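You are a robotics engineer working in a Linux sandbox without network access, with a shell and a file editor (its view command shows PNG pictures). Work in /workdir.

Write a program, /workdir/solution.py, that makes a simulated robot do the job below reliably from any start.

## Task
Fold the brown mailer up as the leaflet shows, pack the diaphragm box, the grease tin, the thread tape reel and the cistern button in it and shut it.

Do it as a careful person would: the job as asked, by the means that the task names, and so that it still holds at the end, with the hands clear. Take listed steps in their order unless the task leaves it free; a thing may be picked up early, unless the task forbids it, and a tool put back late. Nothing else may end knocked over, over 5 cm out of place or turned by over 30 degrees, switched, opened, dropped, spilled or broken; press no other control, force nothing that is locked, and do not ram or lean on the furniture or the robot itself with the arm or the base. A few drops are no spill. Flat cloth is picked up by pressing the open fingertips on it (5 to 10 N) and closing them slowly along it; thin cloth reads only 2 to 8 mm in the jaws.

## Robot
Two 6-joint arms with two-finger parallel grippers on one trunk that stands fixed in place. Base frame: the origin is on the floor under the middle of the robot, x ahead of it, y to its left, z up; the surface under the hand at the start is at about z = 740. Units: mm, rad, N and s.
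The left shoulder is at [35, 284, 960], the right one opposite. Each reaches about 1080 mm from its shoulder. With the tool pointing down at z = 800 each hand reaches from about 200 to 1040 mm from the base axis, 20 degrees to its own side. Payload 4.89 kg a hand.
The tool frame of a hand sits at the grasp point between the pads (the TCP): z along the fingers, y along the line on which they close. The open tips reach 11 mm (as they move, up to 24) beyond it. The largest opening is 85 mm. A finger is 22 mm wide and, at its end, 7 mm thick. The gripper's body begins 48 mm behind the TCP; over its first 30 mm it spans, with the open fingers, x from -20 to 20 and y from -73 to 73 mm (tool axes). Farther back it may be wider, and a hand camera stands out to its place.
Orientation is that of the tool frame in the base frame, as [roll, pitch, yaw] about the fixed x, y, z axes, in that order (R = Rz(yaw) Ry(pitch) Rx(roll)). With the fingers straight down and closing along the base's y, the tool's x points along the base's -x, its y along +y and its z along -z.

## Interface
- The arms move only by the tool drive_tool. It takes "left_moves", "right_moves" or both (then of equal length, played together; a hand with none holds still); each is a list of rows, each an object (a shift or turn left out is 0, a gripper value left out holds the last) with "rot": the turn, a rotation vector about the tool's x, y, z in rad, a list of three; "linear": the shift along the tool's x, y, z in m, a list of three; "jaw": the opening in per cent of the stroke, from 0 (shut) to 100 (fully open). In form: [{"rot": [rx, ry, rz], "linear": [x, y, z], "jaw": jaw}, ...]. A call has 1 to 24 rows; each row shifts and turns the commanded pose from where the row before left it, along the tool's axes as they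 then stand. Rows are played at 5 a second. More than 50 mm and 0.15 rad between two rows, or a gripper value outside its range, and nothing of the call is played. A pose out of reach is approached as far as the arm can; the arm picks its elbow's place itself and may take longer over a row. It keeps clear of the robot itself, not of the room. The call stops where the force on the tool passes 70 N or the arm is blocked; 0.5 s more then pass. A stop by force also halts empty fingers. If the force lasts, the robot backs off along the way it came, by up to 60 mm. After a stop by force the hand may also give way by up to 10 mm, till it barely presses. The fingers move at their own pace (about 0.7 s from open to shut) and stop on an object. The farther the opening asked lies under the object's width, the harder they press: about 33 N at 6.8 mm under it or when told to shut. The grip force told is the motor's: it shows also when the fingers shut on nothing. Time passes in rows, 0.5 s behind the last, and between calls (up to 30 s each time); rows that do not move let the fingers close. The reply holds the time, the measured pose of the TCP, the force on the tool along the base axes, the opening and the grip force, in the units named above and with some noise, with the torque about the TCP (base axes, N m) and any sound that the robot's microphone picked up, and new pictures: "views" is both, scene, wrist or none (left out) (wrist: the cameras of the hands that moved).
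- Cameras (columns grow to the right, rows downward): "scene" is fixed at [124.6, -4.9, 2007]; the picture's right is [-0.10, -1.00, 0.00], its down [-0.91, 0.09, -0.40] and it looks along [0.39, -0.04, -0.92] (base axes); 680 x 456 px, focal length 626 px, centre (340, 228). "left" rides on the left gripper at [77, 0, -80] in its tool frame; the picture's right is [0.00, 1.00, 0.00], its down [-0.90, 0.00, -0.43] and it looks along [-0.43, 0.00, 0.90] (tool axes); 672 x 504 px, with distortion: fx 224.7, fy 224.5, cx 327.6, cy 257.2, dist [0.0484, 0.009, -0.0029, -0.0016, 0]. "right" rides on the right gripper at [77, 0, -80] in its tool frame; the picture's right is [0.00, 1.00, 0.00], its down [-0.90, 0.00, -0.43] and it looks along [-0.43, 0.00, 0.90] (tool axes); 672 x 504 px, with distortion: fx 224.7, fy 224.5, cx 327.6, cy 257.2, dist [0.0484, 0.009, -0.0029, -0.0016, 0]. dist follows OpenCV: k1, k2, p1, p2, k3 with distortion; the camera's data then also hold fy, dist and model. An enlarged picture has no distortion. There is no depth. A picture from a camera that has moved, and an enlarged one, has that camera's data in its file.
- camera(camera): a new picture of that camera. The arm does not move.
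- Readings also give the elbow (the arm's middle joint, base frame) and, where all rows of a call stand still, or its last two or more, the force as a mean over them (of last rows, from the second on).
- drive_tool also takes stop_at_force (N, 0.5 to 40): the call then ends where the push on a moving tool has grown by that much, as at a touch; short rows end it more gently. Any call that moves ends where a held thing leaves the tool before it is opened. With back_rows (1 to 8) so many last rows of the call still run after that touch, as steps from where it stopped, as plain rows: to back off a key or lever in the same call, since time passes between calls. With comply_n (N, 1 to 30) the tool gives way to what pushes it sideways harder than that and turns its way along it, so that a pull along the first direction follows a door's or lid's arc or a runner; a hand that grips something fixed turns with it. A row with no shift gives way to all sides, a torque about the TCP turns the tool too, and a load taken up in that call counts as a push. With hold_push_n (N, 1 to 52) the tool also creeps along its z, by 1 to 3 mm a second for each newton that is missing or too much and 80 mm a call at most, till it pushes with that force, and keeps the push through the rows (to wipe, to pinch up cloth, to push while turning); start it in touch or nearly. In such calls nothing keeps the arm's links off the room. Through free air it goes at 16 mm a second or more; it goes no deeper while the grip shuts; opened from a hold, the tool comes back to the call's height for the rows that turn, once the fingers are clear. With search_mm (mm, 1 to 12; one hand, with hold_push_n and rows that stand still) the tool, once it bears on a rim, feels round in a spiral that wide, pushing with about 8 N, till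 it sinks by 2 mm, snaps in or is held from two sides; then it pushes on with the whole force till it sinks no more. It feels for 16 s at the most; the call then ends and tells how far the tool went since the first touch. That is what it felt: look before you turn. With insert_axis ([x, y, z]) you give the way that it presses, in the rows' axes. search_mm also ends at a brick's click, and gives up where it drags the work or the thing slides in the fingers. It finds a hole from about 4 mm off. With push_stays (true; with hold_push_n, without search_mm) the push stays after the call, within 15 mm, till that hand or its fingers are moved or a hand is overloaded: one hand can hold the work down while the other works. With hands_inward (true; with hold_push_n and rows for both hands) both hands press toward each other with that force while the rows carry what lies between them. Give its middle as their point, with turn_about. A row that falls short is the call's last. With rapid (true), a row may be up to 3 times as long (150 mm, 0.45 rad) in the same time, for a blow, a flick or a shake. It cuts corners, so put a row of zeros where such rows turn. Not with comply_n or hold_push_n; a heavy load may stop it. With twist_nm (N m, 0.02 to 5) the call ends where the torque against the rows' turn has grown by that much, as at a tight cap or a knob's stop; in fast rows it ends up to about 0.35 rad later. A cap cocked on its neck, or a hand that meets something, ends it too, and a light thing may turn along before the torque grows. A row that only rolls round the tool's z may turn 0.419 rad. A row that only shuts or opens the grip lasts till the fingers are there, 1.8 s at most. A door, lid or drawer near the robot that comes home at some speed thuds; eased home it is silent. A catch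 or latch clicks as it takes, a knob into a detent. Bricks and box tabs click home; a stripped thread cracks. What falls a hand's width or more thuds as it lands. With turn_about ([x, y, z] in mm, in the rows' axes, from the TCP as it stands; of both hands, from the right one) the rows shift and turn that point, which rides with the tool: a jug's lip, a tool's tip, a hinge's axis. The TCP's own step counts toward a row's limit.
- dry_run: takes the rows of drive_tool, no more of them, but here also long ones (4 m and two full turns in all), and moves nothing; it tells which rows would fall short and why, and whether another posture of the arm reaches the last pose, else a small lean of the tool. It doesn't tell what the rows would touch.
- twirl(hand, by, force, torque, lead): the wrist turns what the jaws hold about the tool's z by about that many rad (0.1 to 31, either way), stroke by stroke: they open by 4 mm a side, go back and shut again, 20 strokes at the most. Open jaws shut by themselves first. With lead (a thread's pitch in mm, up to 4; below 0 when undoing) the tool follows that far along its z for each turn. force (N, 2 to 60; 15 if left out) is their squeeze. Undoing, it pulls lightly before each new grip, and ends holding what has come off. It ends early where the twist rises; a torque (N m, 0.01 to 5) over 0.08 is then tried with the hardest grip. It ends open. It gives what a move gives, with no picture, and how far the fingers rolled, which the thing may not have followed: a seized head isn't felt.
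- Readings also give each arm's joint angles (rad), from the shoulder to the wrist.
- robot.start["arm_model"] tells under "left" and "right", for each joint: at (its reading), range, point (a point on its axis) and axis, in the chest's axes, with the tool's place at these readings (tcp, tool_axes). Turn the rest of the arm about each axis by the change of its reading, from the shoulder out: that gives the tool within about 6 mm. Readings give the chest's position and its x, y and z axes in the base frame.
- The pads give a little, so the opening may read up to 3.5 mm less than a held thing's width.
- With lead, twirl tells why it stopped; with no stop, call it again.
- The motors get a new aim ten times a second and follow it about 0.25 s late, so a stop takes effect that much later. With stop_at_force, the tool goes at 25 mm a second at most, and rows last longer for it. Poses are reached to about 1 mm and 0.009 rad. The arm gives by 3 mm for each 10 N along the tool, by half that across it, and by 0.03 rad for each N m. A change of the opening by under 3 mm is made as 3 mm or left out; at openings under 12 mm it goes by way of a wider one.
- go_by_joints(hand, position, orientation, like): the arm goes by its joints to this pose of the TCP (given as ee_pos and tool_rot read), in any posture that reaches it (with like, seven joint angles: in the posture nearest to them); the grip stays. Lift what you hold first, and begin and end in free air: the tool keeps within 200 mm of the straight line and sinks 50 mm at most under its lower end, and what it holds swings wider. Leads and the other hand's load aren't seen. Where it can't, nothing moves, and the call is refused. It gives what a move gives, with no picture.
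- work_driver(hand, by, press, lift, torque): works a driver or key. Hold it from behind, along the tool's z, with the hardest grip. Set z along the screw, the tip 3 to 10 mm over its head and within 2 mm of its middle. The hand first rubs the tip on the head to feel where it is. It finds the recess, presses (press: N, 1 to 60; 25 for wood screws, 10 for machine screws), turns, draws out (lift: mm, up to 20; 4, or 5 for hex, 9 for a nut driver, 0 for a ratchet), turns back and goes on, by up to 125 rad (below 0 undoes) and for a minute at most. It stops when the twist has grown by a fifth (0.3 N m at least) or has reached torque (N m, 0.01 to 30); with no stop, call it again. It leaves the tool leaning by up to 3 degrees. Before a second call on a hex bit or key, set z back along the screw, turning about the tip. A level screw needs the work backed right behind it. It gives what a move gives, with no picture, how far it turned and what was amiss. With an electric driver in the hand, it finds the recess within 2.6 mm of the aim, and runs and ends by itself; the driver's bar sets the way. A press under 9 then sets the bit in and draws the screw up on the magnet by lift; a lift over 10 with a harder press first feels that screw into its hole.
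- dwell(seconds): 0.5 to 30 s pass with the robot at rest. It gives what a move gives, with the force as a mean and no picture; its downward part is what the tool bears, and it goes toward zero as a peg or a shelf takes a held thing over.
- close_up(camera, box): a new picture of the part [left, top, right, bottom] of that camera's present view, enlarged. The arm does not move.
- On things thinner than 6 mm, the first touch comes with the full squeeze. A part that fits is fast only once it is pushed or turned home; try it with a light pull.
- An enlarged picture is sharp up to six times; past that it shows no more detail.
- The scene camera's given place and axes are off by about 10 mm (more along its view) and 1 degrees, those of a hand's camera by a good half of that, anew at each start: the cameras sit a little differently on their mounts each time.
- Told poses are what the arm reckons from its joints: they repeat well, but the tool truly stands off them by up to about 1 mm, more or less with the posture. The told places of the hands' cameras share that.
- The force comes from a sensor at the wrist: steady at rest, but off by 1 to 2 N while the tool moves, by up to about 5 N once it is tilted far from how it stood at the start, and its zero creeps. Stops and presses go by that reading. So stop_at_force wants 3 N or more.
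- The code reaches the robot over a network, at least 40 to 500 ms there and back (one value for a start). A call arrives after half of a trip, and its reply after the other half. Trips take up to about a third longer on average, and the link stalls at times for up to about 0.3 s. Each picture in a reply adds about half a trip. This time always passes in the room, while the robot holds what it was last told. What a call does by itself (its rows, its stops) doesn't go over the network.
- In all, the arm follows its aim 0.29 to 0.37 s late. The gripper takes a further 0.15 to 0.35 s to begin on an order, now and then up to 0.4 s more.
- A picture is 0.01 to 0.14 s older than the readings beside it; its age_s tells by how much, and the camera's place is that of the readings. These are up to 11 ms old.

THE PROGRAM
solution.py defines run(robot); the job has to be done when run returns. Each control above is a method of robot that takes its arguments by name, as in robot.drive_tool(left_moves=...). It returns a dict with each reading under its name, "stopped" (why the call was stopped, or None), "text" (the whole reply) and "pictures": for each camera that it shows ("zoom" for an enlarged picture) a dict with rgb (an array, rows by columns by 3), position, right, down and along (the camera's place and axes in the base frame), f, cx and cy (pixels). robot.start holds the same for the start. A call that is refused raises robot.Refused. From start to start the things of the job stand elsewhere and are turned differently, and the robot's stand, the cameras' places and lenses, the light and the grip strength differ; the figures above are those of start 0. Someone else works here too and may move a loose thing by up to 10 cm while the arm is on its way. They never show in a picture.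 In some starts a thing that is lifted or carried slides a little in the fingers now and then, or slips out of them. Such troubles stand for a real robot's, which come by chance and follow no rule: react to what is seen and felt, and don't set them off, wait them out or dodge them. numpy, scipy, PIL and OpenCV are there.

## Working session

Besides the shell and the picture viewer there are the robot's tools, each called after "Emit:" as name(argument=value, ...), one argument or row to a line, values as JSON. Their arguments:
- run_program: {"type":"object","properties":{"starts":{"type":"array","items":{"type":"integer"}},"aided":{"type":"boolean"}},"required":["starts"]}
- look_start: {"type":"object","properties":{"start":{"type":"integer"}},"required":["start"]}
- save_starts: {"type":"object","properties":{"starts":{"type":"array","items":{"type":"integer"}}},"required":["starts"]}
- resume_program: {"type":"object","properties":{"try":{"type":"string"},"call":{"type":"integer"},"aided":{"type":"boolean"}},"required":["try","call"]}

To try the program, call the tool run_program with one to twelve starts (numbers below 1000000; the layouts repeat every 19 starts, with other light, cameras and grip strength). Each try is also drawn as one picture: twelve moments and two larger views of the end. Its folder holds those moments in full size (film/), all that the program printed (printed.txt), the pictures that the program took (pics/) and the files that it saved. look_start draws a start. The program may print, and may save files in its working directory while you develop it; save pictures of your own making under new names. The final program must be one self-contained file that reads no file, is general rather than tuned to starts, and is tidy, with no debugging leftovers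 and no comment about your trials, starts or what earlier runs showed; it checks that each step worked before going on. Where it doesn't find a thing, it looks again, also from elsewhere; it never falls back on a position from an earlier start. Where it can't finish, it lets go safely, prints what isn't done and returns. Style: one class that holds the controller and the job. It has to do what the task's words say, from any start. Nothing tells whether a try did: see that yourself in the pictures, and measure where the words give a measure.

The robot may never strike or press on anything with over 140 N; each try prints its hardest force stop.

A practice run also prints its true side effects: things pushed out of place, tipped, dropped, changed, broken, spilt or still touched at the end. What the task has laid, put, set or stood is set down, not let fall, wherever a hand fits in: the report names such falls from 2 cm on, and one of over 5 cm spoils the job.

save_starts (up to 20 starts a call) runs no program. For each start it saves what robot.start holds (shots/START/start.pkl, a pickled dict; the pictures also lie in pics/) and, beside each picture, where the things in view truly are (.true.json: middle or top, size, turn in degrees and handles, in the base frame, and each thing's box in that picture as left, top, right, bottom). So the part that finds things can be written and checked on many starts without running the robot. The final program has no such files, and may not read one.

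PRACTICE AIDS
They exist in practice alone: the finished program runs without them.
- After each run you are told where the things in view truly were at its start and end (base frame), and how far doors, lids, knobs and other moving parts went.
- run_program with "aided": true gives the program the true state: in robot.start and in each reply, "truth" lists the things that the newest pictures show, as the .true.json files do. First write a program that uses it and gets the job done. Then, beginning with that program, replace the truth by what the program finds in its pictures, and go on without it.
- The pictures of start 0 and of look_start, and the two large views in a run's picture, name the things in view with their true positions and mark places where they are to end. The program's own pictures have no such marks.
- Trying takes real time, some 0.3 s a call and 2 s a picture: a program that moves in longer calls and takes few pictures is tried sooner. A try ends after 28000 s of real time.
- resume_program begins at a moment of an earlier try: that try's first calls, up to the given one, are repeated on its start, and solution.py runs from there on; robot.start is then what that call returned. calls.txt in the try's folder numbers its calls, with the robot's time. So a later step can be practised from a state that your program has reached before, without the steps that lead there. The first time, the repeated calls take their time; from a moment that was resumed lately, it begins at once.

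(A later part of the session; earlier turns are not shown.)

View /tmp/m0.png

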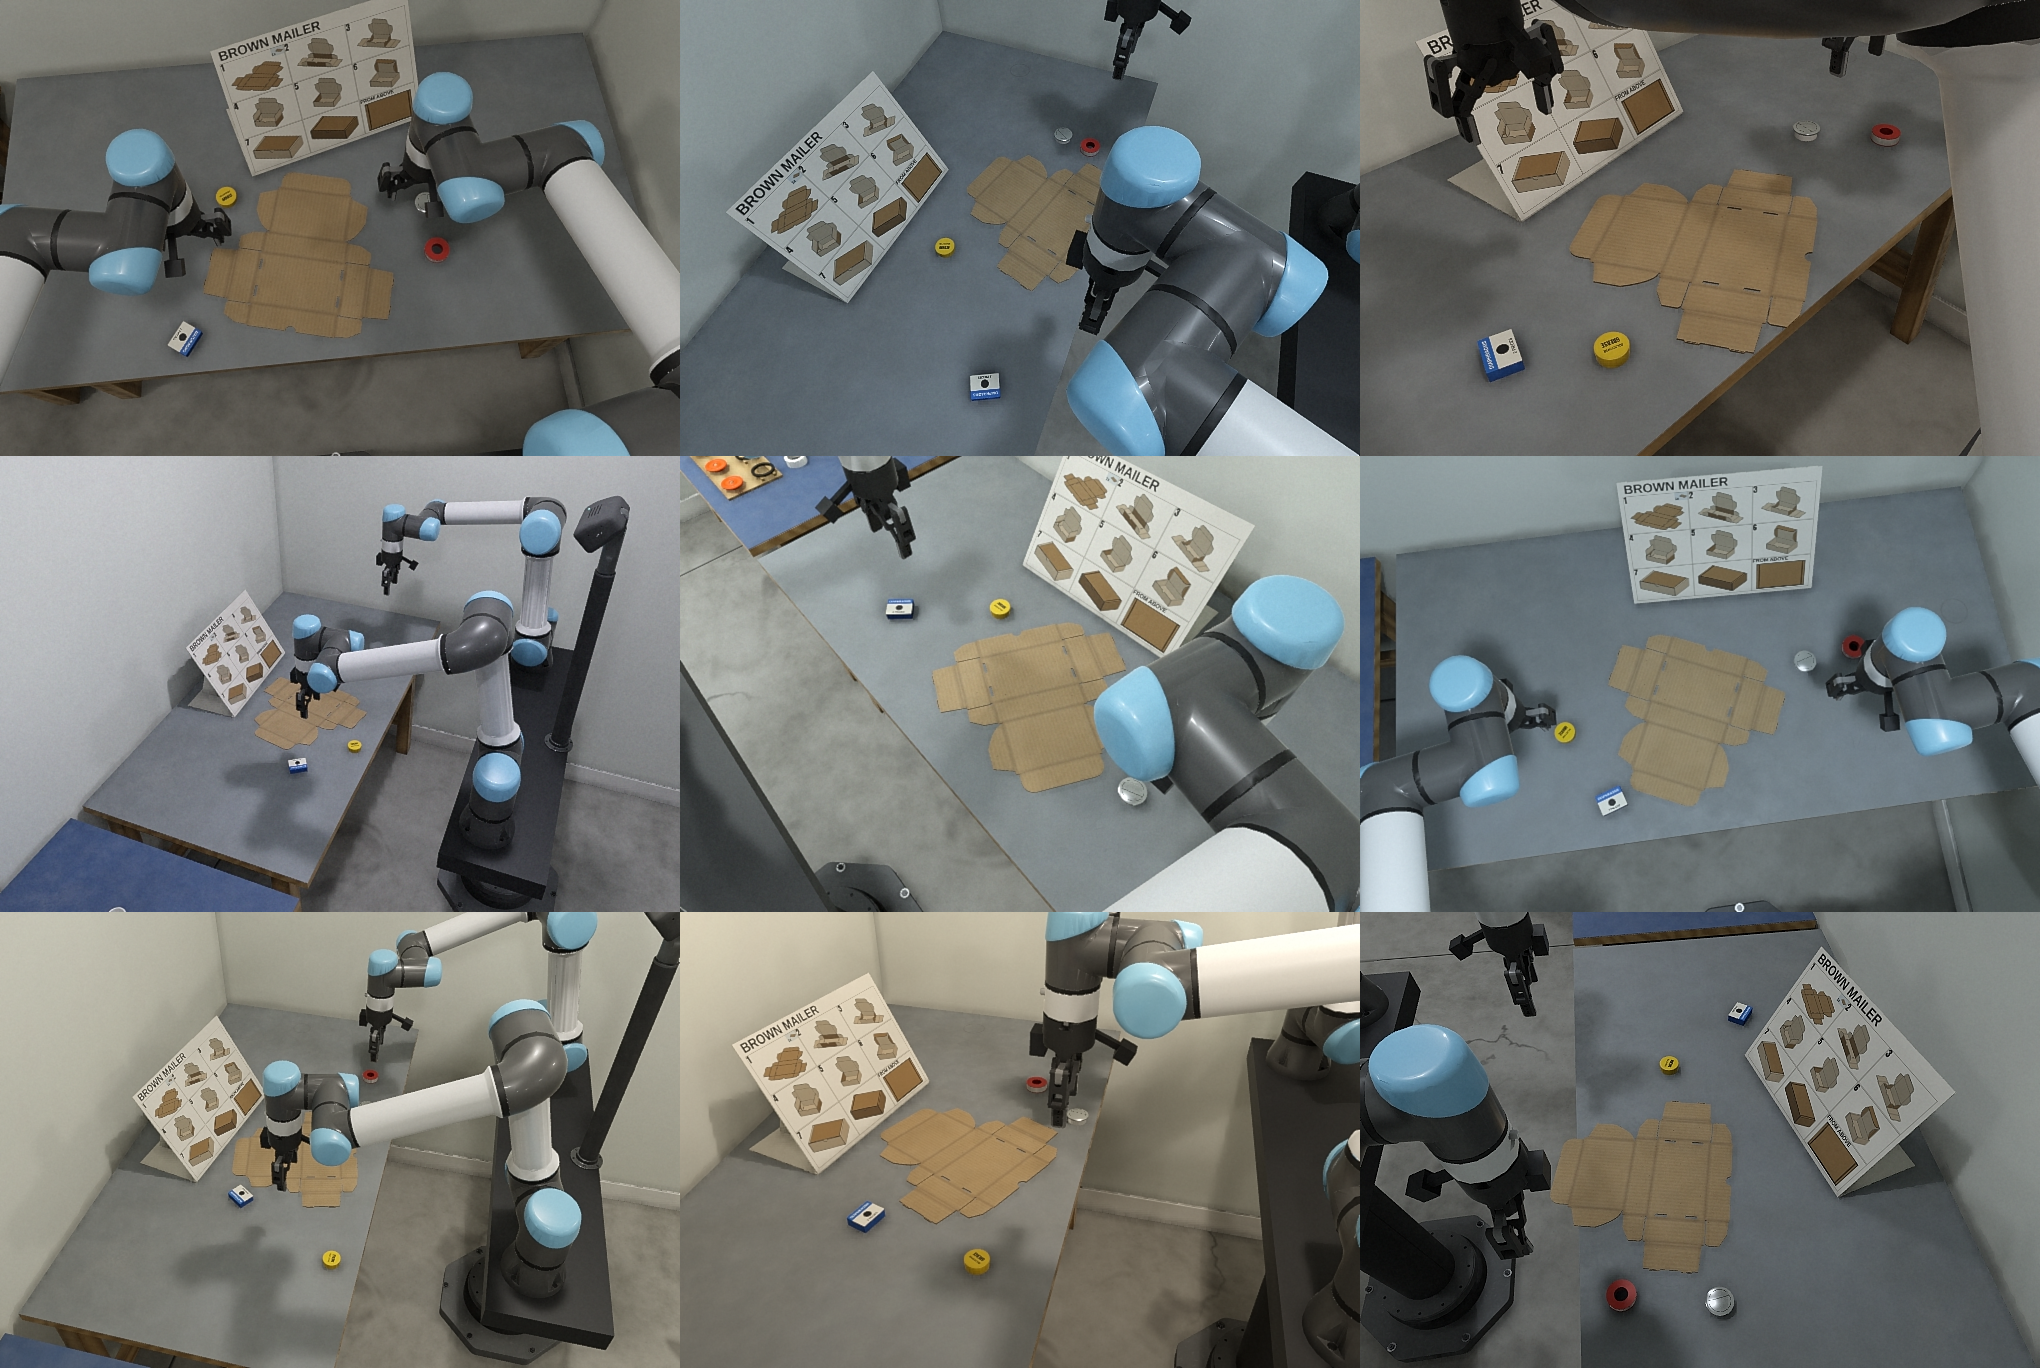

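View /tmp/m1.png

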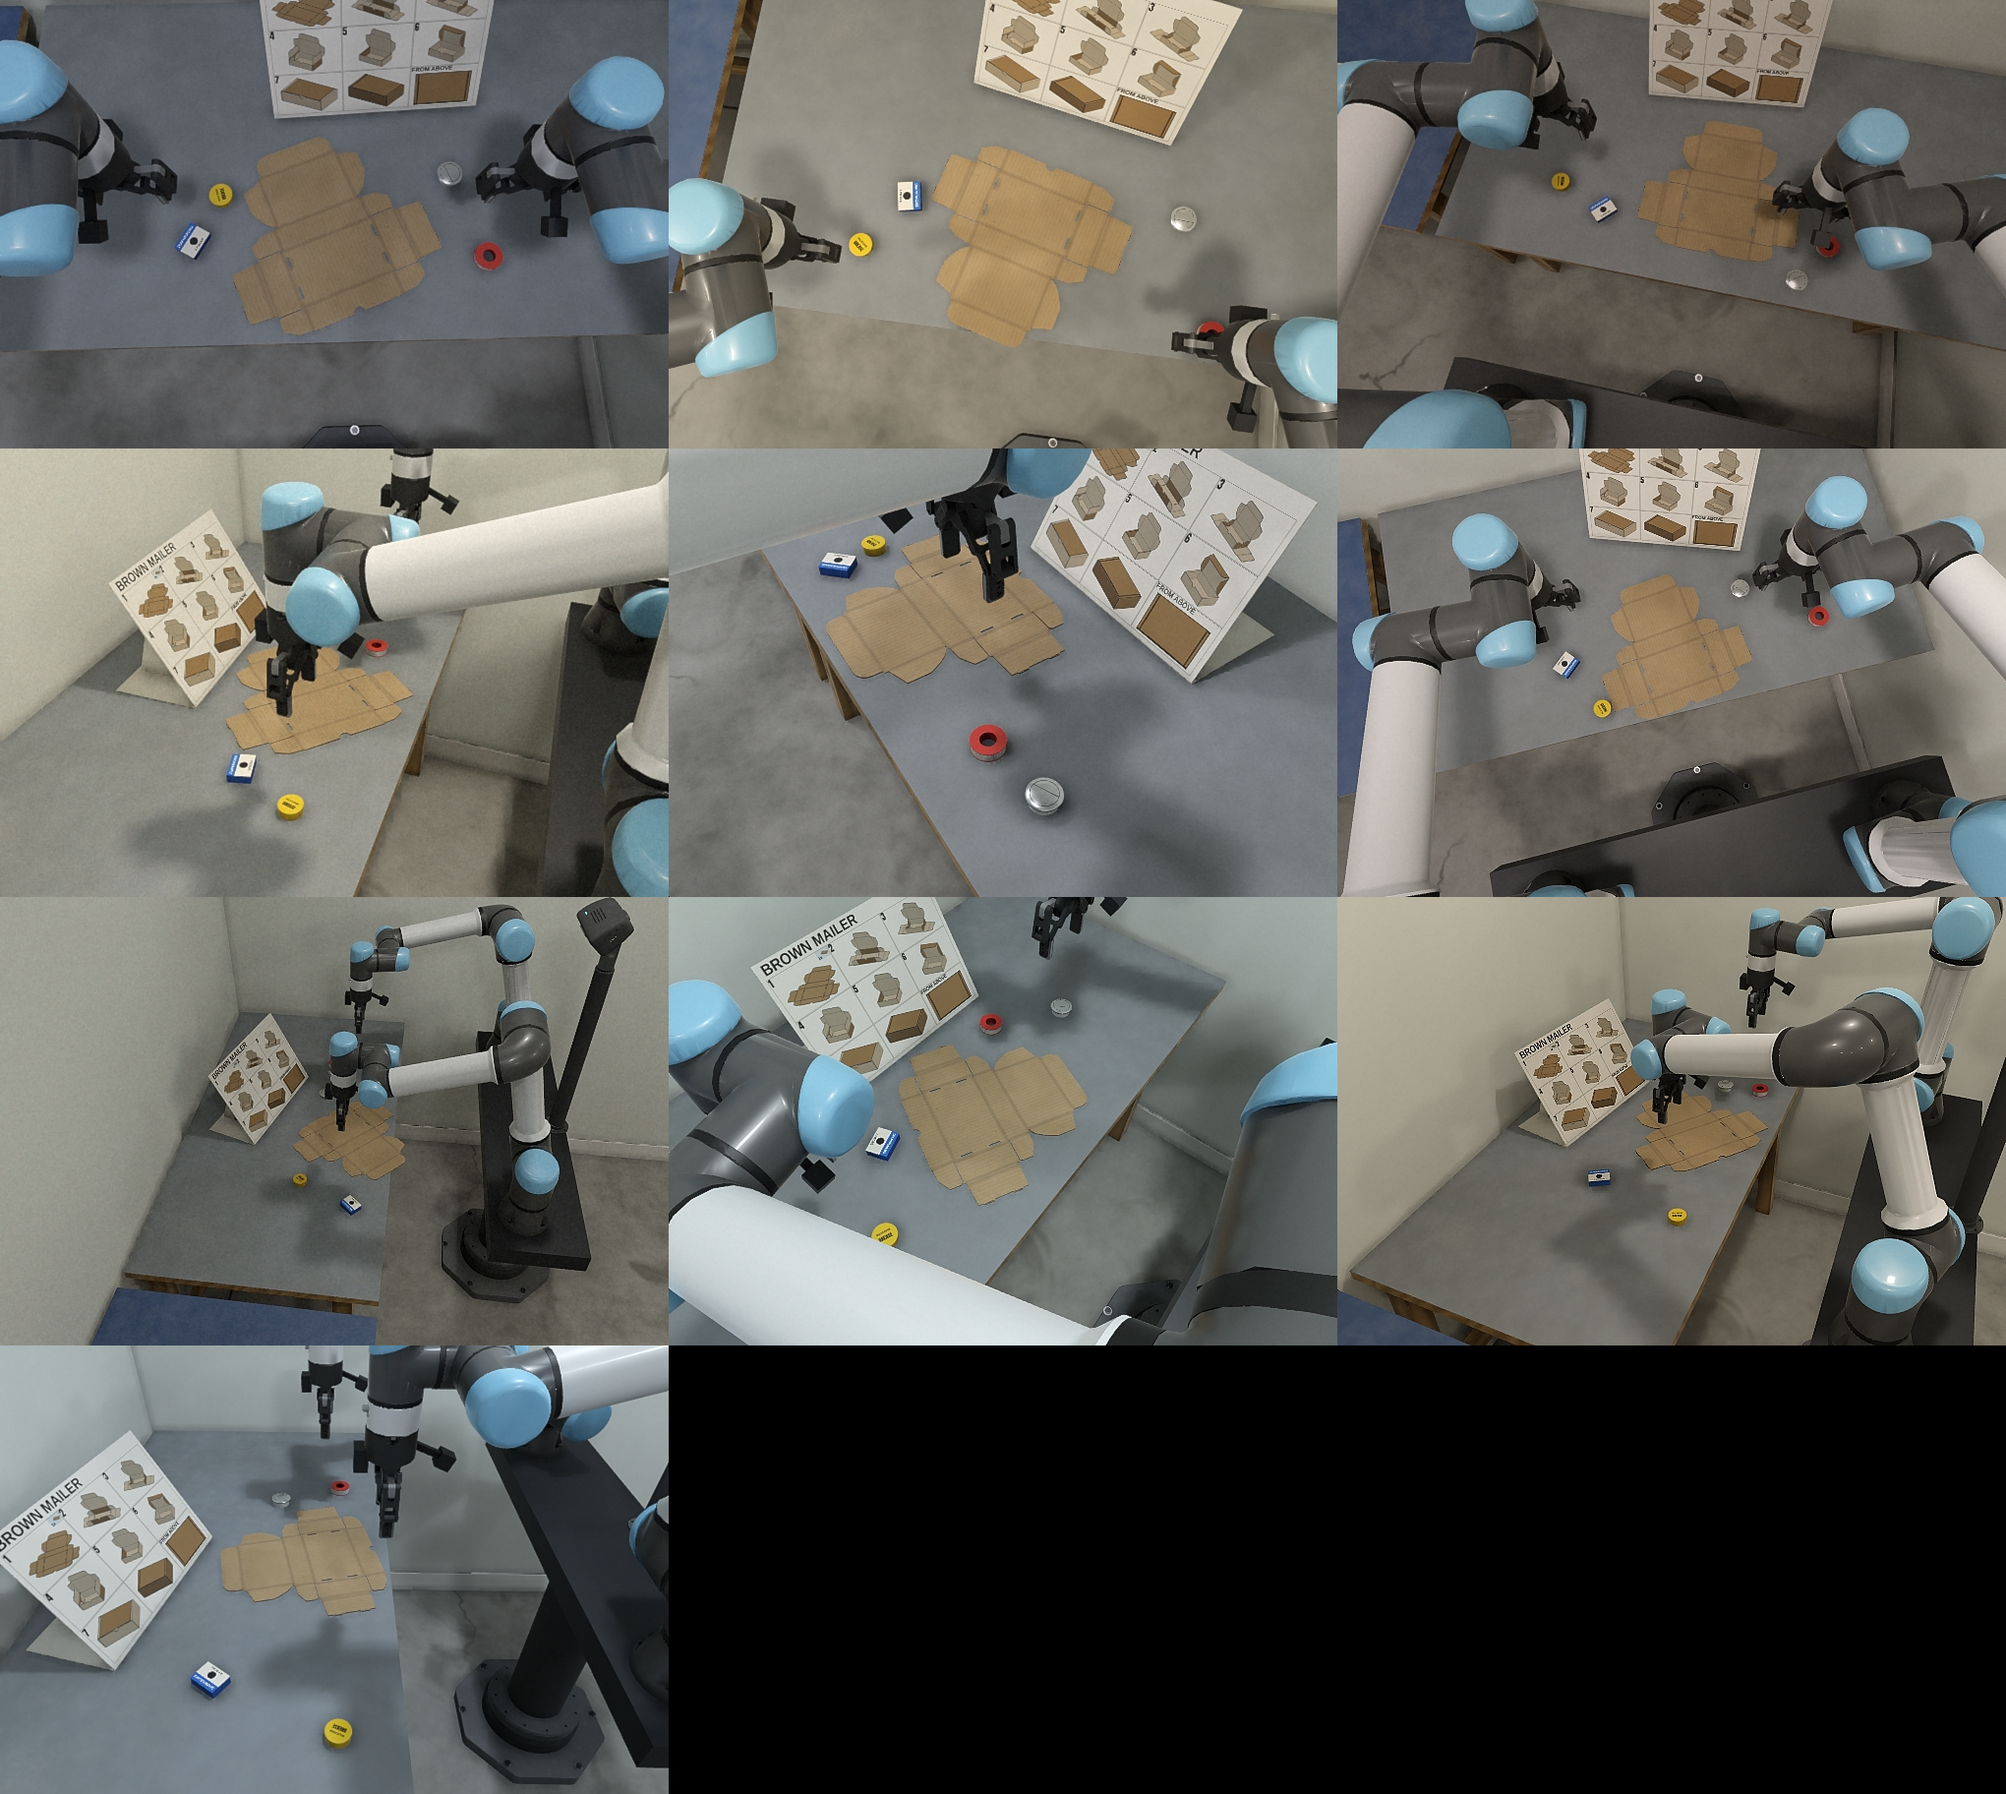

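```bash
cd /workdir; python3 -c "import mujoco; print(mujoco.__version__)"; cat > solution.py <<'E'
import numpy as np
from PIL import Image
def run(robot):
    for i,b in enumerate([[205,0,425,180],[215,40,320,110],[280,20,385,90],[330,0,435,70],[225,80,330,150],[280,60,385,130],[330,45,435,115],[235,115,340,185],[300,85,425,155],[195,160,405,345]]):
        r=robot.close_up(camera='scene',box=b)
        print(r['text'])
        print({k:(v.shape if k=='rgb' else v) for k,v in r['pictures']['zoom'].items()})
E
```

```text
3.10.0
```

Emit:
run_program(
  starts=[0],
  aided=true,
)

```text
start 0: the program ran to its end; ended at 1 s after 10 calls; force stops 0; side effects: none; picture: runs/002_start0/film.png
truly, at the start (base frame, mm): brown mailer middle [535.0, 37.0, 741.0], turned -104.0 degrees; diaphragm box middle [437.0, 273.0, 749.0], turned 145.0 degrees; brown mailer inside top [539.0, 36.0, 743.0], turned -104.0 degrees; grease tin middle [745.0, 180.0, 749.0], turned -62.0 degrees; thread tape reel middle [576.0, -262.0, 748.0], turned -103.0 degrees; cistern button middle [686.0, -256.0, 749.0], turned -88.0 degrees; brown mailer right back ear middle [584.0, -93.0, 741.0], turned to 0.0 degrees (shut 90.0, open 0.0); brown mailer right inner wall middle [493.0, -130.0, 741.0], turned to 0.0 degrees (shut 90.0, open 0.0); brown mailer right lid wing middle [667.0, -99.0, 741.0], turned to 0.0 degrees (shut 90.0, open 0.0); brown mailer right wall top middle [500.0, -104.0, 741.0], turned to 0.0 degrees (shut 90.0, open 0.0); brown mailer left wall top middle [570.0, 177.0, 741.0], turned to 0.0 degrees (shut 90.0, open 0.0); brown mailer left front ear middle [485.0, 167.0, 741.0], turned to -0.0 degrees (shut 90.0, open 0.0); brown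 mailer left inner wall middle [576.0, 203.0, 741.0], turned to 0.0 degrees (shut 90.0, open 0.0); brown mailer left outer wall middle [563.0, 151.0, 741.0], turned to 0.0 degrees (shut 90.0, open 0.0); brown mailer right outer wall middle [506.0, -77.0, 741.0], turned to 0.0 degrees (shut 90.0, open 0.0); brown mailer left back ear middle [639.0, 129.0, 741.0], turned to 0.0 degrees (shut 90.0, open 0.0)
truly, at the end (base frame, mm): brown mailer middle [535.0, 37.0, 741.0], turned -104.0 degrees; diaphragm box middle [437.0, 273.0, 749.0], turned 145.0 degrees; brown mailer inside top [539.0, 36.0, 743.0], turned -104.0 degrees; grease tin middle [745.0, 180.0, 749.0], turned -62.0 degrees; thread tape reel middle [576.0, -262.0, 748.0], turned -103.0 degrees; cistern button middle [686.0, -256.0, 749.0], turned -88.0 degrees; brown mailer right back ear middle [584.0, -93.0, 741.0], turned to 0.0 degrees (shut 90.0, open 0.0); brown mailer right inner wall middle [493.0, -130.0, 741.0], turned to 0.0 degrees (shut 90.0, open 0.0); brown mailer right lid wing middle [667.0, -99.0, 741.0], turned to 0.0 degrees (shut 90.0, open 0.0); brown mailer right wall top middle [500.0, -104.0, 741.0], turned to 0.0 degrees (shut 90.0, open 0.0); brown mailer left wall top middle [570.0, 177.0, 741.0], turned to 0.0 degrees (shut 90.0, open 0.0); brown mailer left front ear middle [485.0, 167.0, 741.0], turned to -0.0 degrees (shut 90.0, open 0.0); brown mailer left inner wall middle [576.0, 203.0, 741.0], turned to 0.0 degrees (shut 90.0, open 0.0); brown mailer left outer wall middle [563.0, 151.0, 741.0], turned to 0.0 degrees (shut 90.0, open 0.0); brown mailer right outer wall middle [506.0, -77.0, 741.0], turned to 0.0 degrees (shut 90.0, open 0.0); brown mailer left back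 ear middle [639.0, 129.0, 741.0], turned to 0.0 degrees (shut 90.0, open 0.0)
truly, parts that move: brown mailer right back ear turns from 90 (shut) to 0 (open) degrees: 0 at the start, 0 to 0 on the way, 0 at the end; brown mailer right inner wall turns from 90 (shut) to 0 (open) degrees: 0 at the start, 0 to 0 on the way, 0 at the end; brown mailer right lid wing turns from 90 (shut) to 0 (open) degrees: 0 at the start, 0 to 0 on the way, 0 at the end; brown mailer right wall top turns from 90 (shut) to 0 (open) degrees: 0 at the start, 0 to 0 on the way, 0 at the end; brown mailer left wall top turns from 90 (shut) to 0 (open) degrees: 0 at the start, 0 to 0 on the way, 0 at the end; brown mailer left front ear turns from 90 (shut) to 0 (open) degrees: -0 at the start, -0 to -0 on the way, -0 at the end; brown mailer left inner wall turns from 90 (shut) to 0 (open) degrees: 0 at the start, 0 to 0 on the way, 0 at the end; brown mailer left outer wall turns from 90 (shut) to 0 (open) degrees: 0 at the start, 0 to 0 on the way, 0 at the end
 4056.8, 'cx': 809.5, 'cy': 1218.9, 'age_s': 0.046, 'rgb': (456, 680, 3)}
6.48 times; it has an f, cx and cy of its own
{'position': array([ 124.6,   -4.9, 2007. ]), 'right': array([-0.0953, -0.9955,  0.    ]), 'down': array([-0.9145,  0.0875, -0.395 ]), 'along': array([ 0.3932, -0.0376, -0.9187]), 'f': 4056.8, 'cx': 388.6, 'cy': 1348.4, 'age_s': 0.019, 'rgb': (456, 680, 3)}
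6.48 times; it has an f, cx and cy of its own
{'position': array([ 124.6,   -4.9, 2007. ]), 'right': array([-0.0953, -0.9955,  0.    ]), 'down': array([-0.9145,  0.0875, -0.395 ]), 'along': array([ 0.3932, -0.0376, -0.9187]), 'f': 4056.8, 'cx': 64.8, 'cy': 1476.6, 'age_s': 0.049, 'rgb': (456, 680, 3)}
6.48 times; it has an f, cx and cy of its own
{'position': array([ 124.6,   -4.9, 2007. ]), 'right': array([-0.0953, -0.9955,  0.    ]), 'down': array([-0.9145,  0.0875, -0.395 ]), 'along': array([ 0.3932, -0.0376, -0.9187]), 'f': 4056.8, 'cx': 744.8, 'cy': 959.8, 'age_s': 0.022, 'rgb': (456, 680, 3)}
6.48 times; it has an f, cx and cy of its own
{'position': array([ 124.6,   -4.9, 2007. ]), 'right': array([-0.0953, -0.9955,  0.    ]), 'down': array([-0.9145,  0.0875, -0.395 ]), 'along': array([ 0.3932, -0.0376, -0.9187]), 'f': 4056.8, 'cx': 388.6, 'cy': 1089.3, 'age_s': 0.019, 'rgb': (456, 680, 3)}
6.48 times; it has an f, cx and cy of its own
{'position': array([ 124.6,   -4.9, 2007. ]), 'right': array([-0.0953, -0.9955,  0.    ]), 'down': array([-0.9145,  0.0875, -0.395 ]), 'along': array([ 0.3932, -0.0376, -0.9187]), 'f': 4056.8, 'cx': 64.8, 'cy': 1186.5, 'age_s': 0.049, 'rgb': (456, 680, 3)}
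6.48 times; it has an f, cx and cy of its own
{'position': array([ 124.6,   -4.9, 2007. ]), 'right': array([-0.0953, -0.9955,  0.    ]), 'down': array([-0.9145,  0.0875, -0.395 ]), 'along': array([ 0.3932, -0.0376, -0.9187]), 'f': 4056.8, 'cx': 680.0, 'cy': 733.1, 'age_s': 0.046, 'rgb': (456, 680, 3)}
5.44 times; it has an f, cx and cy of its own
{'position': array([ 124.6,   -4.9, 2007. ]), 'right': array([-0.0953, -0.9955,  0.    ]), 'down': array([-0.9145,  0.0875, -0.395 ]), 'along': array([ 0.3932, -0.0376, -0.9187]), 'f': 3407.8, 'cx': 217.6, 'cy': 815.5, 'age_s': 0.029, 'rgb': (456, 680, 3)}
2.47 times; it has an f, cx and cy of its own
{'position': array([ 124.6,   -4.9, 2007. ]), 'right': array([-0.0953, -0.9955,  0.    ]), 'down': array([-0.9145,  0.0875, -0.395 ]), 'along': array([ 0.3932, -0.0376, -0.9187]), 'f': 1544.1, 'cx': 438.6, 'cy': 167.6, 'age_s': 0.026, 'rgb': (456, 680, 3)}
```

```bash
cd /workdir; ls runs/002_start0 runs/002_start0/pics; python3 -c "
from PIL import Image
import glob
fs=sorted(glob.glob('runs/002_start0/pics/*zoom*.png'))
print(fs)
W=Image.new('RGB',(680*3,456*3))
for i,f in enumerate(fs[1:10]):
    W.paste(Image.open(f),((i%3)*680,(i//3)*456))
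W.save('/tmp/m0.png')
"
```

```text
runs/002_start0:
calls.txt
film
film.png
pics
printed.txt
solution.py

runs/002_start0/pics:
000_left.json
000_left.png
000_right.json
000_right.png
000_scene.json
000_scene.png
001_zoom.json
001_zoom.png
002_zoom.json
002_zoom.png
003_zoom.json
003_zoom.png
004_zoom.json
004_zoom.png
005_zoom.json
005_zoom.png
006_zoom.json
006_zoom.png
007_zoom.json
007_zoom.png
008_zoom.json
008_zoom.png
009_zoom.json
009_zoom.png
010_zoom.json
010_zoom.png
['runs/002_start0/pics/001_zoom.png', 'runs/002_start0/pics/002_zoom.png', 'runs/002_start0/pics/003_zoom.png', 'runs/002_start0/pics/004_zoom.png', 'runs/002_start0/pics/005_zoom.png', 'runs/002_start0/pics/006_zoom.png', 'runs/002_start0/pics/007_zoom.png', 'runs/002_start0/pics/008_zoom.png', 'runs/002_start0/pics/009_zoom.png', 'runs/002_start0/pics/010_zoom.png']
```

View /tmp/m0.png

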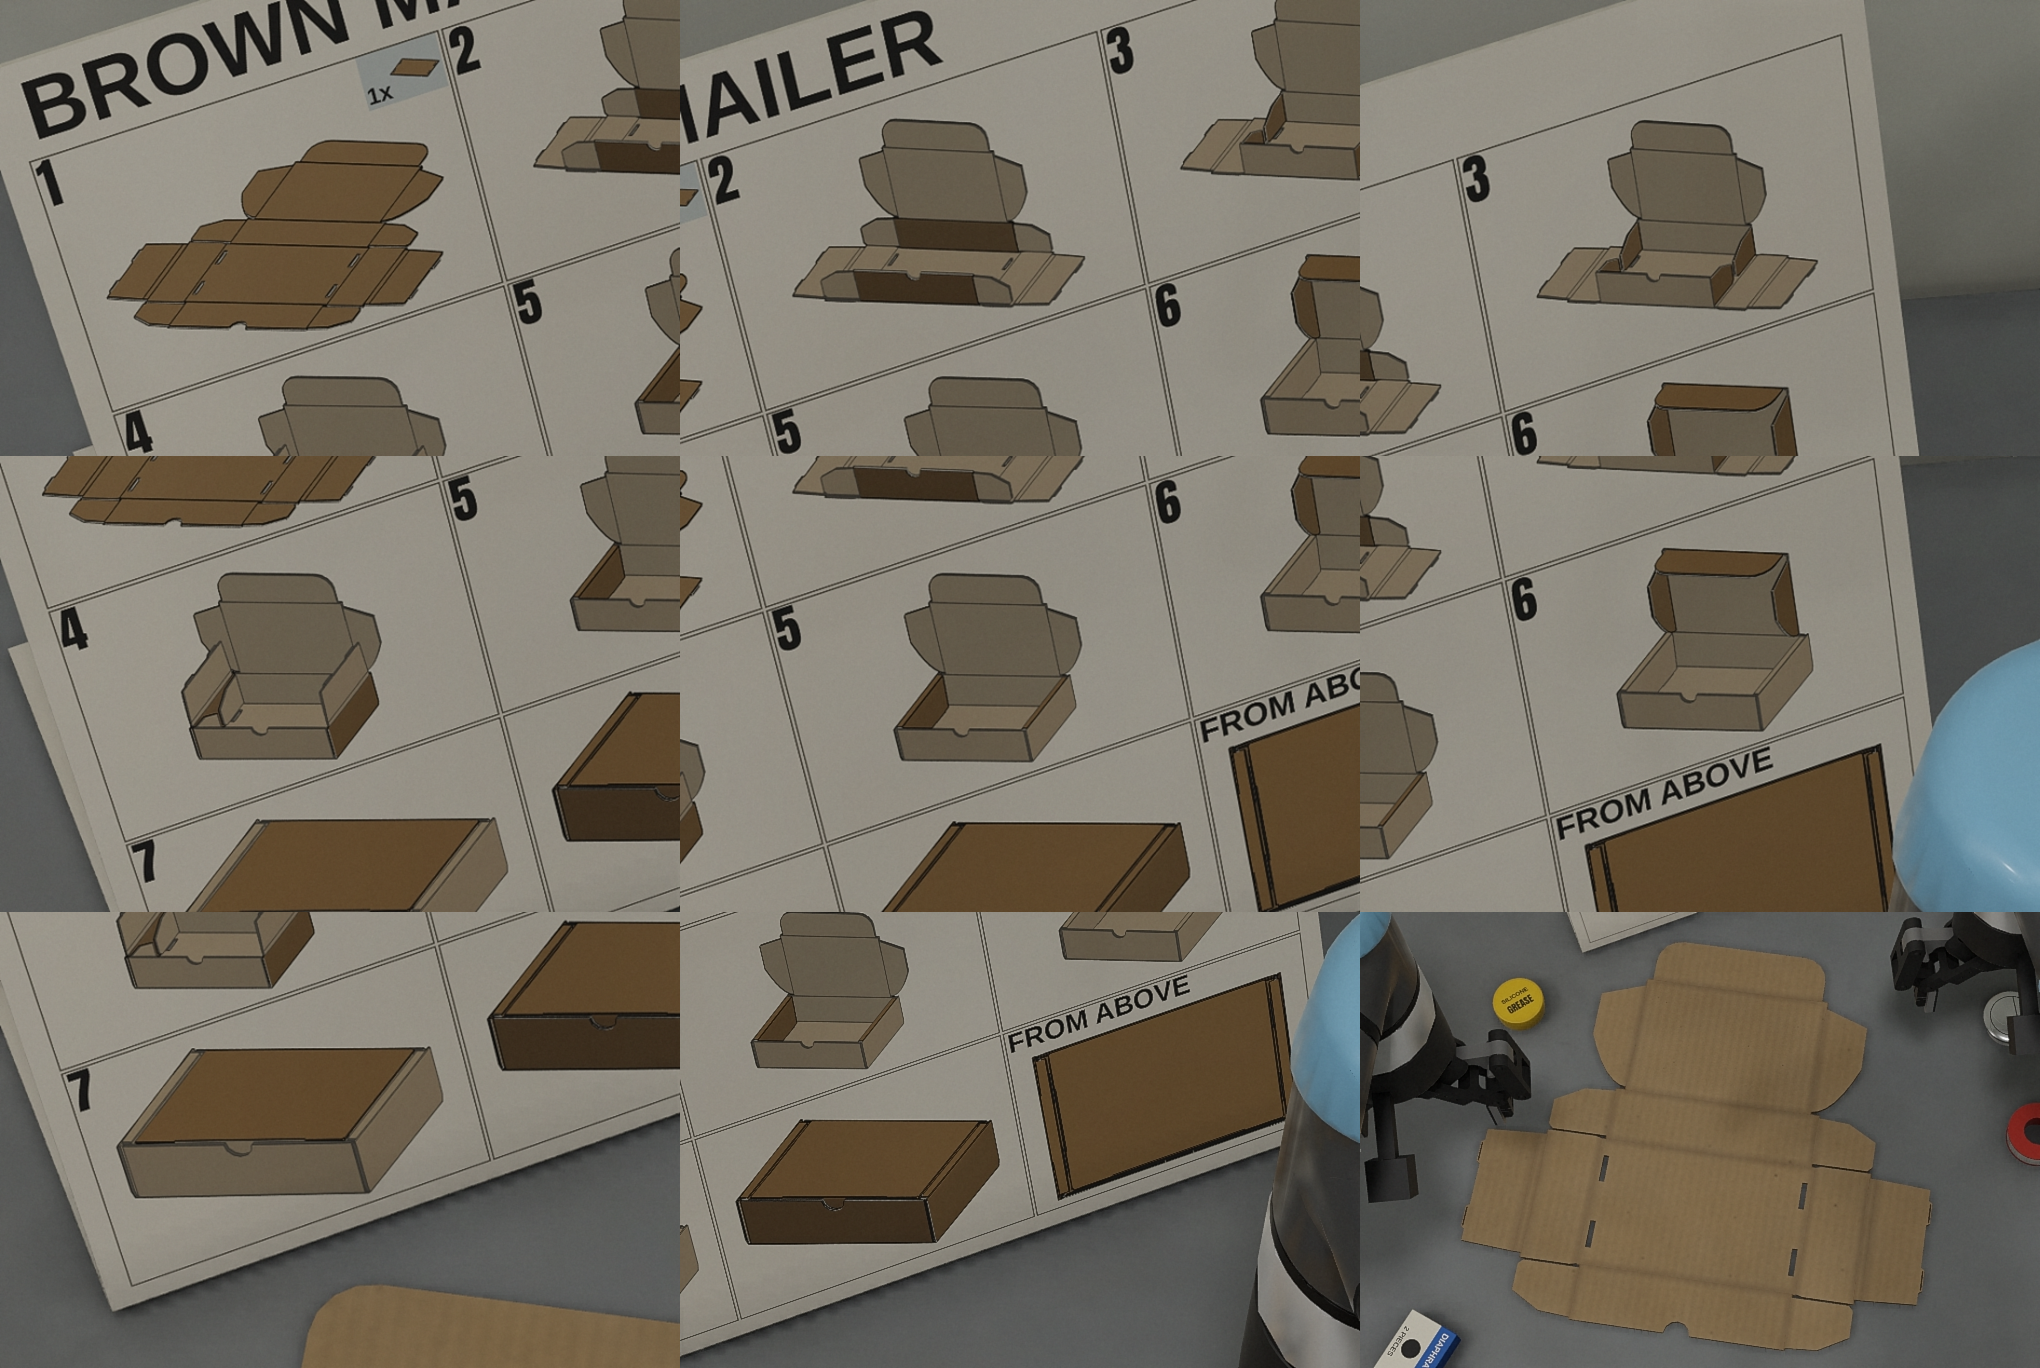

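```bash
cd /workdir; mkdir -p dev; cat > dev/geom.py <<'E'
import json,numpy as np,collections
acc=collections.defaultdict(list)
for s in range(19):
    th={}
    for c in ['scene','left','right']:
        for t in json.load(open(f'shots/{s}/pics/000_{c}.true.json'))['things']:
            th[t['name']]=t
    m=th['brown mailer'];a=np.radians(m['yaw']);R=np.array([[np.cos(a),-np.sin(a),0],[np.sin(a),np.cos(a),0],[0,0,1]])
    c=np.array(m['centre']);c[2]=740
    for n,t in th.items():
        if 'pivot' in t:
            for k in ['centre','pivot']:
                acc[n,k].append(R.T@(np.array(t[k])-c))
            acc[n,'axis'].append(R.T@np.array(t['axis']))
            if 'handles' in t: acc[n,'h'].append(R.T@(np.array(t['handles'][0])-c))
            acc[n,'so'].append(t['shut_open'])
for k in sorted(acc): print(k[0][13:],k[1],len(acc[k]),np.round(np.mean(acc[k],0),1))
E
python3 dev/geom.py; python3 -c "
import pickle
for s in range(19):
    d=pickle.load(open(f'shots/{s}/start.pkl','rb'))
    print(s,d['left_ee_pos'],d['right_ee_pos'],d['chest position'],d['chest axes'][0],d['left_grip_width'],d['pictures']['left']['f'],d['pictures']['left']['rgb'].shape,d['pictures']['scene']['position'],d['pictures']['scene']['f'])
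"
```

```text
back wall axis 7 [1. 0. 0.]
back wall centre 7 [-0.2 80.6  1. ]
back wall pivot 7 [-0.  56.4  1. ]
back wall so 7 [90.  0.]
front wall axis 9 [-1. -0.  0.]
front wall centre 9 [  0.1 -80.3   1. ]
front wall pivot 9 [ -0.  -56.6   1. ]
front wall so 9 [90.  0.]
left back ear axis 12 [-0.  1.  0.]
left back ear centre 12 [-114.2   79.2    1. ]
left back ear h 12 [-134.2   75.2    1. ]
left back ear pivot 12 [-89.7  81.2   1. ]
left back ear so 12 [90.  0.]
left front ear axis 8 [-0.  1.  0.]
left front ear centre 8 [-114.1  -79.7    1. ]
left front ear h 8 [-134.1  -75.6    1. ]
left front ear pivot 8 [-89.7 -81.4   1. ]
left front ear so 8 [90.  0.]
left inner wall axis 16 [-0.  1.  0.]
left inner wall centre 16 [-1.717e+02 -1.000e-01  1.000e+00]
left inner wall h 16 [-187.3    0.     1. ]
left inner wall pivot 16 [-1.48e+02 -1.00e-01  1.00e+00]
left inner wall so 16 [90.  0.]
left lid wing axis 10 [-0.  1.  0.]
left lid wing centre 10 [-99.  161.1   1. ]
left lid wing h 10 [-113.   173.8    1. ]
left lid wing pivot 10 [-81.9 157.8   1. ]
left lid wing so 10 [90.  0.]
left outer wall axis 10 [-0.  1.  0.]
left outer wall centre 10 [-117.4   -0.2    1. ]
left outer wall pivot 10 [-93.3  -0.2   1. ]
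left outer wall so 10 [90.  0.]
left wall top axis 14 [-0.  1.  0.]
left wall top centre 14 [-144.8   -0.     1. ]
left wall top pivot 14 [-141.1   -0.2    1. ]
left wall top so 14 [90.  0.]
lid axis 7 [1. 0. 0.]
lid centre 7 [ -0.2 159.3   1. ]
lid pivot 7 [-1.000e-01  1.044e+02  1.000e+00]
lid so 7 [90.  0.]
right back ear axis 16 [ 0. -1.  0.]
right back ear centre 16 [114.4  79.1   1. ]
right back ear h 16 [134.6  75.2   1. ]
right back ear pivot 16 [89.9 81.2  1. ]
right back ear so 16 [90.  0.]
right front ear axis 11 [ 0. -1.  0.]
right front ear centre 11 [114.2 -79.4   1. ]
right front ear h 11 [134.4 -75.4   1. ]
right front ear pivot 11 [ 89.9 -81.5   1. ]
right front ear so 11 [90.  0.]
right inner wall axis 17 [ 0. -1.  0.]
right inner wall centre 17 [171.7  -0.2   1. ]
right inner wall h 17 [187.4  -0.2   1. ]
right inner wall pivot 17 [ 1.482e+02 -1.000e-01  1.000e+00]
right inner wall so 17 [90.  0.]
right lid wing axis 14 [ 0. -1.  0.]
right lid wing centre 14 [ 99.1 161.3   1. ]
right lid wing h 14 [113.  173.8   1. ]
right lid wing pivot 14 [ 81.9 157.6   1. ]
right lid wing so 14 [90.  0.]
right outer wall axis 14 [ 0. -1.  0.]
right outer wall centre 14 [ 1.175e+02 -1.000e-01  1.000e+00]
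right outer wall pivot 14 [93.3  0.   1. ]
right outer wall so 14 [90.  0.]
right wall top axis 17 [ 0. -1.  0.]
right wall top centre 17 [144.8   0.    1. ]
right wall top pivot 17 [ 1.414e+02 -1.000e-01  1.000e+00]
right wall top so 17 [90.  0.]
tuck flap axis 8 [1. 0. 0.]
tuck flap centre 8 [1.000e-01 2.345e+02 1.000e+00]
tuck flap h 8 [ -0.4 247.    1. ]
tuck flap pivot 8 [ -0.4 214.    1. ]
tuck flap so 8 [90.  0.]
0 [524.7, 197.0, 1049.0] [591.8, -194.6, 1019.5] [0.0, 0.2, 960.0] [1.0, -0.0002, 0.0] 85.2 224.7 (504, 672, 3) [ 124.6   -4.9 2007. ] 626.4
1 [556.8, 61.5, 1051.6] [649.5, -436.5, 1065.3] [-0.0, 0.0, 960.0] [1.0, 0.0, 0.0] 85.2 224.7 (504, 672, 3) [ 574.1  317.5 1609.3] 414.3
2 [699.2, 281.4, 1019.1] [535.2, -165.3, 995.8] [0.0, -0.1, 959.9] [1.0, -0.0002, 0.0] 85.3 224.7 (504, 672, 3) [ 106.8  569.8 1382.9] 626.4
3 [627.7, 326.4, 996.0] [591.5, -315.9, 1070.0] [-0.1, 0.1, 960.2] [1.0, -0.0002, 0.0] 85.2 224.7 (504, 672, 3) [   2.6 1622.  2194.5] 626.4
4 [580.5, 220.8, 1006.2] [618.5, -384.4, 1008.6] [0.1, 0.0, 959.9] [1.0, 0.0, 0.0] 85.2 224.7 (504, 672, 3) [ 303.4 -433.4 1581.8] 487.6
5 [626.1, 382.1, 1031.1] [609.9, -227.7, 1036.8] [-0.0, -0.1, 960.0] [1.0, -0.0002, 0.0] 85.1 224.7 (504, 672, 3) [ 352.6  106.6 2094.7] 626.4
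6 [657.7, 423.5, 995.0] [547.7, -119.6, 982.9] [0.2, -0.1, 960.1] [1.0, -0.0002, 0.0] 85.3 224.7 (504, 672, 3) [ 329.7 1361.  2049. ] 626.4
7 [529.3, 303.8, 1052.7] [549.3, -111.4, 1077.0] [0.1, -0.0, 960.0] [1.0, -0.0002, 0.0] 85.3 224.7 (504, 672, 3) [ 399.2 1098.2 1551. ] 626.4
8 [546.3, 125.6, 1036.6] [555.6, -311.6, 1038.9] [-0.0, -0.1, 960.0] [1.0, 0.0, 0.0] 85.1 224.7 (504, 672, 3) [ 726.4 -608.6 1623.7] 488.0
9 [603.5, 336.3, 1028.9] [611.1, -220.3, 978.5] [-0.0, -0.0, 960.1] [1.0, -0.0002, 0.0] 85.2 224.7 (504, 672, 3) [ 347.8   73.2 1698.4] 524.8
10 [607.2, 497.1, 1012.0] [547.9, -117.8, 1021.6] [0.0, -0.0, 959.9] [1.0, -0.0002, 0.0] 85.2 224.7 (504, 672, 3) [ 540.   184.9 1829.4] 577.4
11 [595.2, 378.5, 1063.1] [552.4, -94.9, 991.7] [0.0, 0.0, 959.9] [1.0, -0.0002, 0.0] 85.2 224.7 (504, 672, 3) [ 234.5   94.8 1748.7] 436.6
12 [555.5, 290.8, 1002.6] [522.8, -201.6, 1032.2] [-0.1, 0.0, 960.1] [1.0, -0.0002, 0.0] 85.1 224.7 (504, 672, 3) [ 261.1  950.1 1546.3] 626.4
13 [626.1, 449.8, 1045.8] [596.4, -108.6, 1031.0] [0.1, 0.0, 959.9] [1.0, -0.0002, 0.0] 85.3 224.7 (504, 672, 3) [ 343.1 -569.9 1435.6] 626.4
14 [661.9, 253.2, 1023.9] [621.5, -233.8, 992.4] [0.0, -0.1, 960.0] [1.0, -0.0002, 0.0] 85.1 224.7 (504, 672, 3) [ 349.1   82.2 1813.2] 414.3
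15 [626.7, 273.9, 1005.6] [622.1, -168.7, 1055.5] [-0.1, -0.0, 959.8] [1.0, -0.0002, 0.0] 85.2 224.7 (504, 672, 3) [ 443.4 1650.8 2291.3] 626.4
16 [646.5, 399.1, 993.9] [628.7, -164.6, 1049.9] [0.0, 0.0, 960.2] [1.0, -0.0002, 0.0] 85.2 224.7 (504, 672, 3) [ 267.3  466.  1575.9] 496.4
17 [614.4, 71.8, 974.8] [530.7, -361.1, 1040.1] [0.1, -0.1, 960.0] [1.0, 0.0, 0.0] 85.3 224.7 (504, 672, 3) [ 113.3 1198.7 1810. ] 626.4
18 [567.1, 288.3, 1030.2] [673.3, -152.0, 978.6] [0.0, 0.1, 960.0] [1.0, -0.0002, 0.0] 85.1 224.7 (504, 672, 3) [ 650.2  937.8 1475.9] 501.6
```

```bash
cd /workdir
cat > dev/lib0.py <<'E'
import numpy as np, math, json
from scipy.spatial.transform import Rotation as Rot
TZ=740.0
def unit(v):
    v=np.asarray(v,float); return v/np.linalg.norm(v)
def rotv(axis,deg): return Rot.from_rotvec(unit(axis)*math.radians(deg)).as_matrix()
def frame(z,x):
    z=unit(z); x=np.asarray(x,float); x=unit(x-z*(x@z)); return np.column_stack([x,np.cross(z,x),z])
def tip_len(w):
    y=w/2-5.7
    return math.sqrt(57.5**2-y*y)-44+11
class Dev:
    def __init__(s,robot):
        s.r=robot; s.last=robot.start; s.cmd={}; s.jaw={}; s.n=0; s.T={}
        for h in('left','right'):
            s.cmd[h]=s.pose(h); s.jaw[h]=s.last[h+'_grip_width']
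        s.take(robot.start)
    def take(s,r):
        if 'left_ee_pos' in r: s.last=r
        if r.get('truth'):
            tr=r['truth']; tr=tr['things'] if isinstance(tr,dict) else tr
            s.T={t['name'].replace('brown mailer ',''):t for t in tr}
        return r
    def pose(s,h):
        return np.array(s.last[h+'_ee_pos'],float),Rot.from_euler('xyz',s.last[h+'_tool_rot']).as_matrix()
    def setM(s):
        m=s.T['brown mailer']; s.MR=rotv([0,0,1],m['yaw']); s.Mp=np.array([m['centre'][0],m['centre'][1],TZ])
    def W(s,p): return s.Mp+s.MR@np.asarray(p,float)
    def L(s,p): return s.MR.T@(np.asarray(p,float)-s.Mp)
    def tipPose(s,p,z,x,w=0):
        R=s.MR@frame(z,x); return s.W(p)-R[:,2]*tip_len(w),R
    def play(s,paths,step=45,turn=0.14,quiet=False,**kw):
        """paths: hand -> list of (p,R[,jaw mm])"""
        n=max(len(v) for v in paths.values()); rows={h:[] for h in paths}; poses={h:[] for h in paths}
        cur={h:s.cmd[h] for h in paths}
        for i in range(n):
            k=1
            for h,v in paths.items():
                w=v[min(i,len(v)-1)]
                k=max(k,math.ceil(np.linalg.norm(w[0]-cur[h][0])/step),math.ceil(Rot.from_matrix(cur[h][1].T@w[1]).magnitude()/turn))
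            for h,v in paths.items():
                w=v[min(i,len(v)-1)]; p0,R0=cur[h]; rv=Rot.from_matrix(R0.T@w[1]).as_rotvec(); pp,Rp=p0,R0
                for j in range(1,k+1):
                    p=p0+(w[0]-p0)*j/k; R=R0@Rot.from_rotvec(rv*j/k).as_matrix()
                    row={'linear':(Rp.T@(p-pp)/1000).tolist(),'rot':(rv/k).tolist()}
                    if len(w)>2 and w[2] is not None:
                        row['jaw']=float(np.clip(w[2]/85*100,0,100)); s.jaw[h]=w[2]
                    rows[h].append(row); poses[h].append((p,R)); pp,Rp=p,R
                cur[h]=(pp,Rp)
        N=len(next(iter(rows.values())))
        for a in range(0,N,24):
            r=s.take(s.r.drive_tool(**{h+'_moves':rows[h][a:a+24] for h in paths},**kw)); s.n+=1
            for h in paths:
                s.cmd[h]=s.pose(h) if (r['stopped'] or 'hold_push_n' in kw or 'comply_n' in kw) else poses[h][min(a+24,N)-1]
            if r['stopped']:
                print('  #',s.n,'STOP',r['stopped']); break
        if not quiet:
            for h in paths: s.show(h)
        return r
    def show(s,h,tag=''):
        p,R=s.pose(h); w=s.last[h+'_grip_width']
        print(f"  #{s.n} t={s.last['clock']:.1f} {h[0]} tip",np.round(s.L(p+R[:,2]*tip_len(w)),1),'err',np.round(s.MR.T@(p-s.cmd[h][0]),1),f'{np.degrees(Rot.from_matrix(R.T@s.cmd[h][1]).magnitude()):.1f}','F',np.round(s.MR.T@np.array(s.last[h+'_force']),1),'w',w,s.last.get('sound') or '',tag)
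    def go(s,h,pose,jaw=None,**kw): return s.play({h:[(pose[0],pose[1],jaw)]},**kw)
    def shift(s,h,d,**kw): return s.go(h,(s.cmd[h][0]+s.MR@np.asarray(d,float),s.cmd[h][1]),**kw)
    def look(s,cam='scene',tag=''):
        r=s.take(s.r.camera(camera=cam)); s.n+=1; s.angles(tag); return r
    def zoom(s,p=(0,30,20),half=230,tag='',cam='scene'):
        c=s.r.start['pictures']['scene'] if 'scene' in s.r.start.get('pictures',{}) else None
        if c is None:
            if not hasattr(s,'sc'): s.sc=s.look()['pictures']['scene']
            c=s.sc
        d=s.W(p)-c['position']; z=d@c['along']; u=c['cx']+c['f']*(d@c['right'])/z; v=c['cy']+c['f']*(d@c['down'])/z; a=half*c['f']/z
        r=s.take(s.r.close_up(camera='scene',box=[max(0,int(u-a)),max(0,int(v-a*.67)),min(680,int(u+a)),min(456,int(v+a*.67))])); s.n+=1; s.angles(tag)
    def angles(s,tag=''):
        m=s.T.get('brown mailer')
        ab=lambda n:''.join(w[0] for w in n.split()).upper() if ' ' in n else n
        print(f'  #{s.n} [{tag}]',(m['centre'],m['yaw'],m['tilt']) if m else '',' '.join(f"{ab(n)}={t['now']:.0f}" for n,t in sorted(s.T.items()) if 'now' in t))
    def dwell(s,t): s.take(s.r.dwell(seconds=t)); s.n+=1
E
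cat > dev/e1.py <<'E'
def run(robot):
    d=Dev(robot); d.setM(); print(type(robot.start['truth']))
    # left: pin, tilted to the left
    zl=[math.sin(.5),0,-math.cos(.5)]
    r=d.go('left',d.tipPose([-40,0,60],zl,[-1,0,0]),jaw=0)
    print(r['text'], r.keys())
    r=d.go('left',d.tipPose([-40,0,15],zl,[-1,0,0]))
    r=d.shift('left',[0,0,-20],stop_at_force=5); print(r['text'])
    d.dwell(1); d.show('left')
    d.shift('left',[0,0,0]);d.shift('left',[0,0,0]);d.shift('left',[0,0,-2]);d.shift('left',[0,0,0]);d.shift('left',[0,0,0])
    # right: vertical, touch the table beyond the right inner wall
    d.go('right',d.tipPose([215,0,60],[0,0,-1],[1,0,0]),jaw=0)
    d.go('right',d.tipPose([215,0,12],[0,0,-1],[1,0,0]))
    d.shift('right',[0,0,-20],stop_at_force=4,step=2)
    d.dwell(1); d.show('right')
    for i in range(6):
        d.shift('right',[0,0,0.4]);
    d.look('left'); d.look('right'); d.zoom()
E
cat dev/lib0.py dev/e1.py > solution.py
```

```text
(no output)
```

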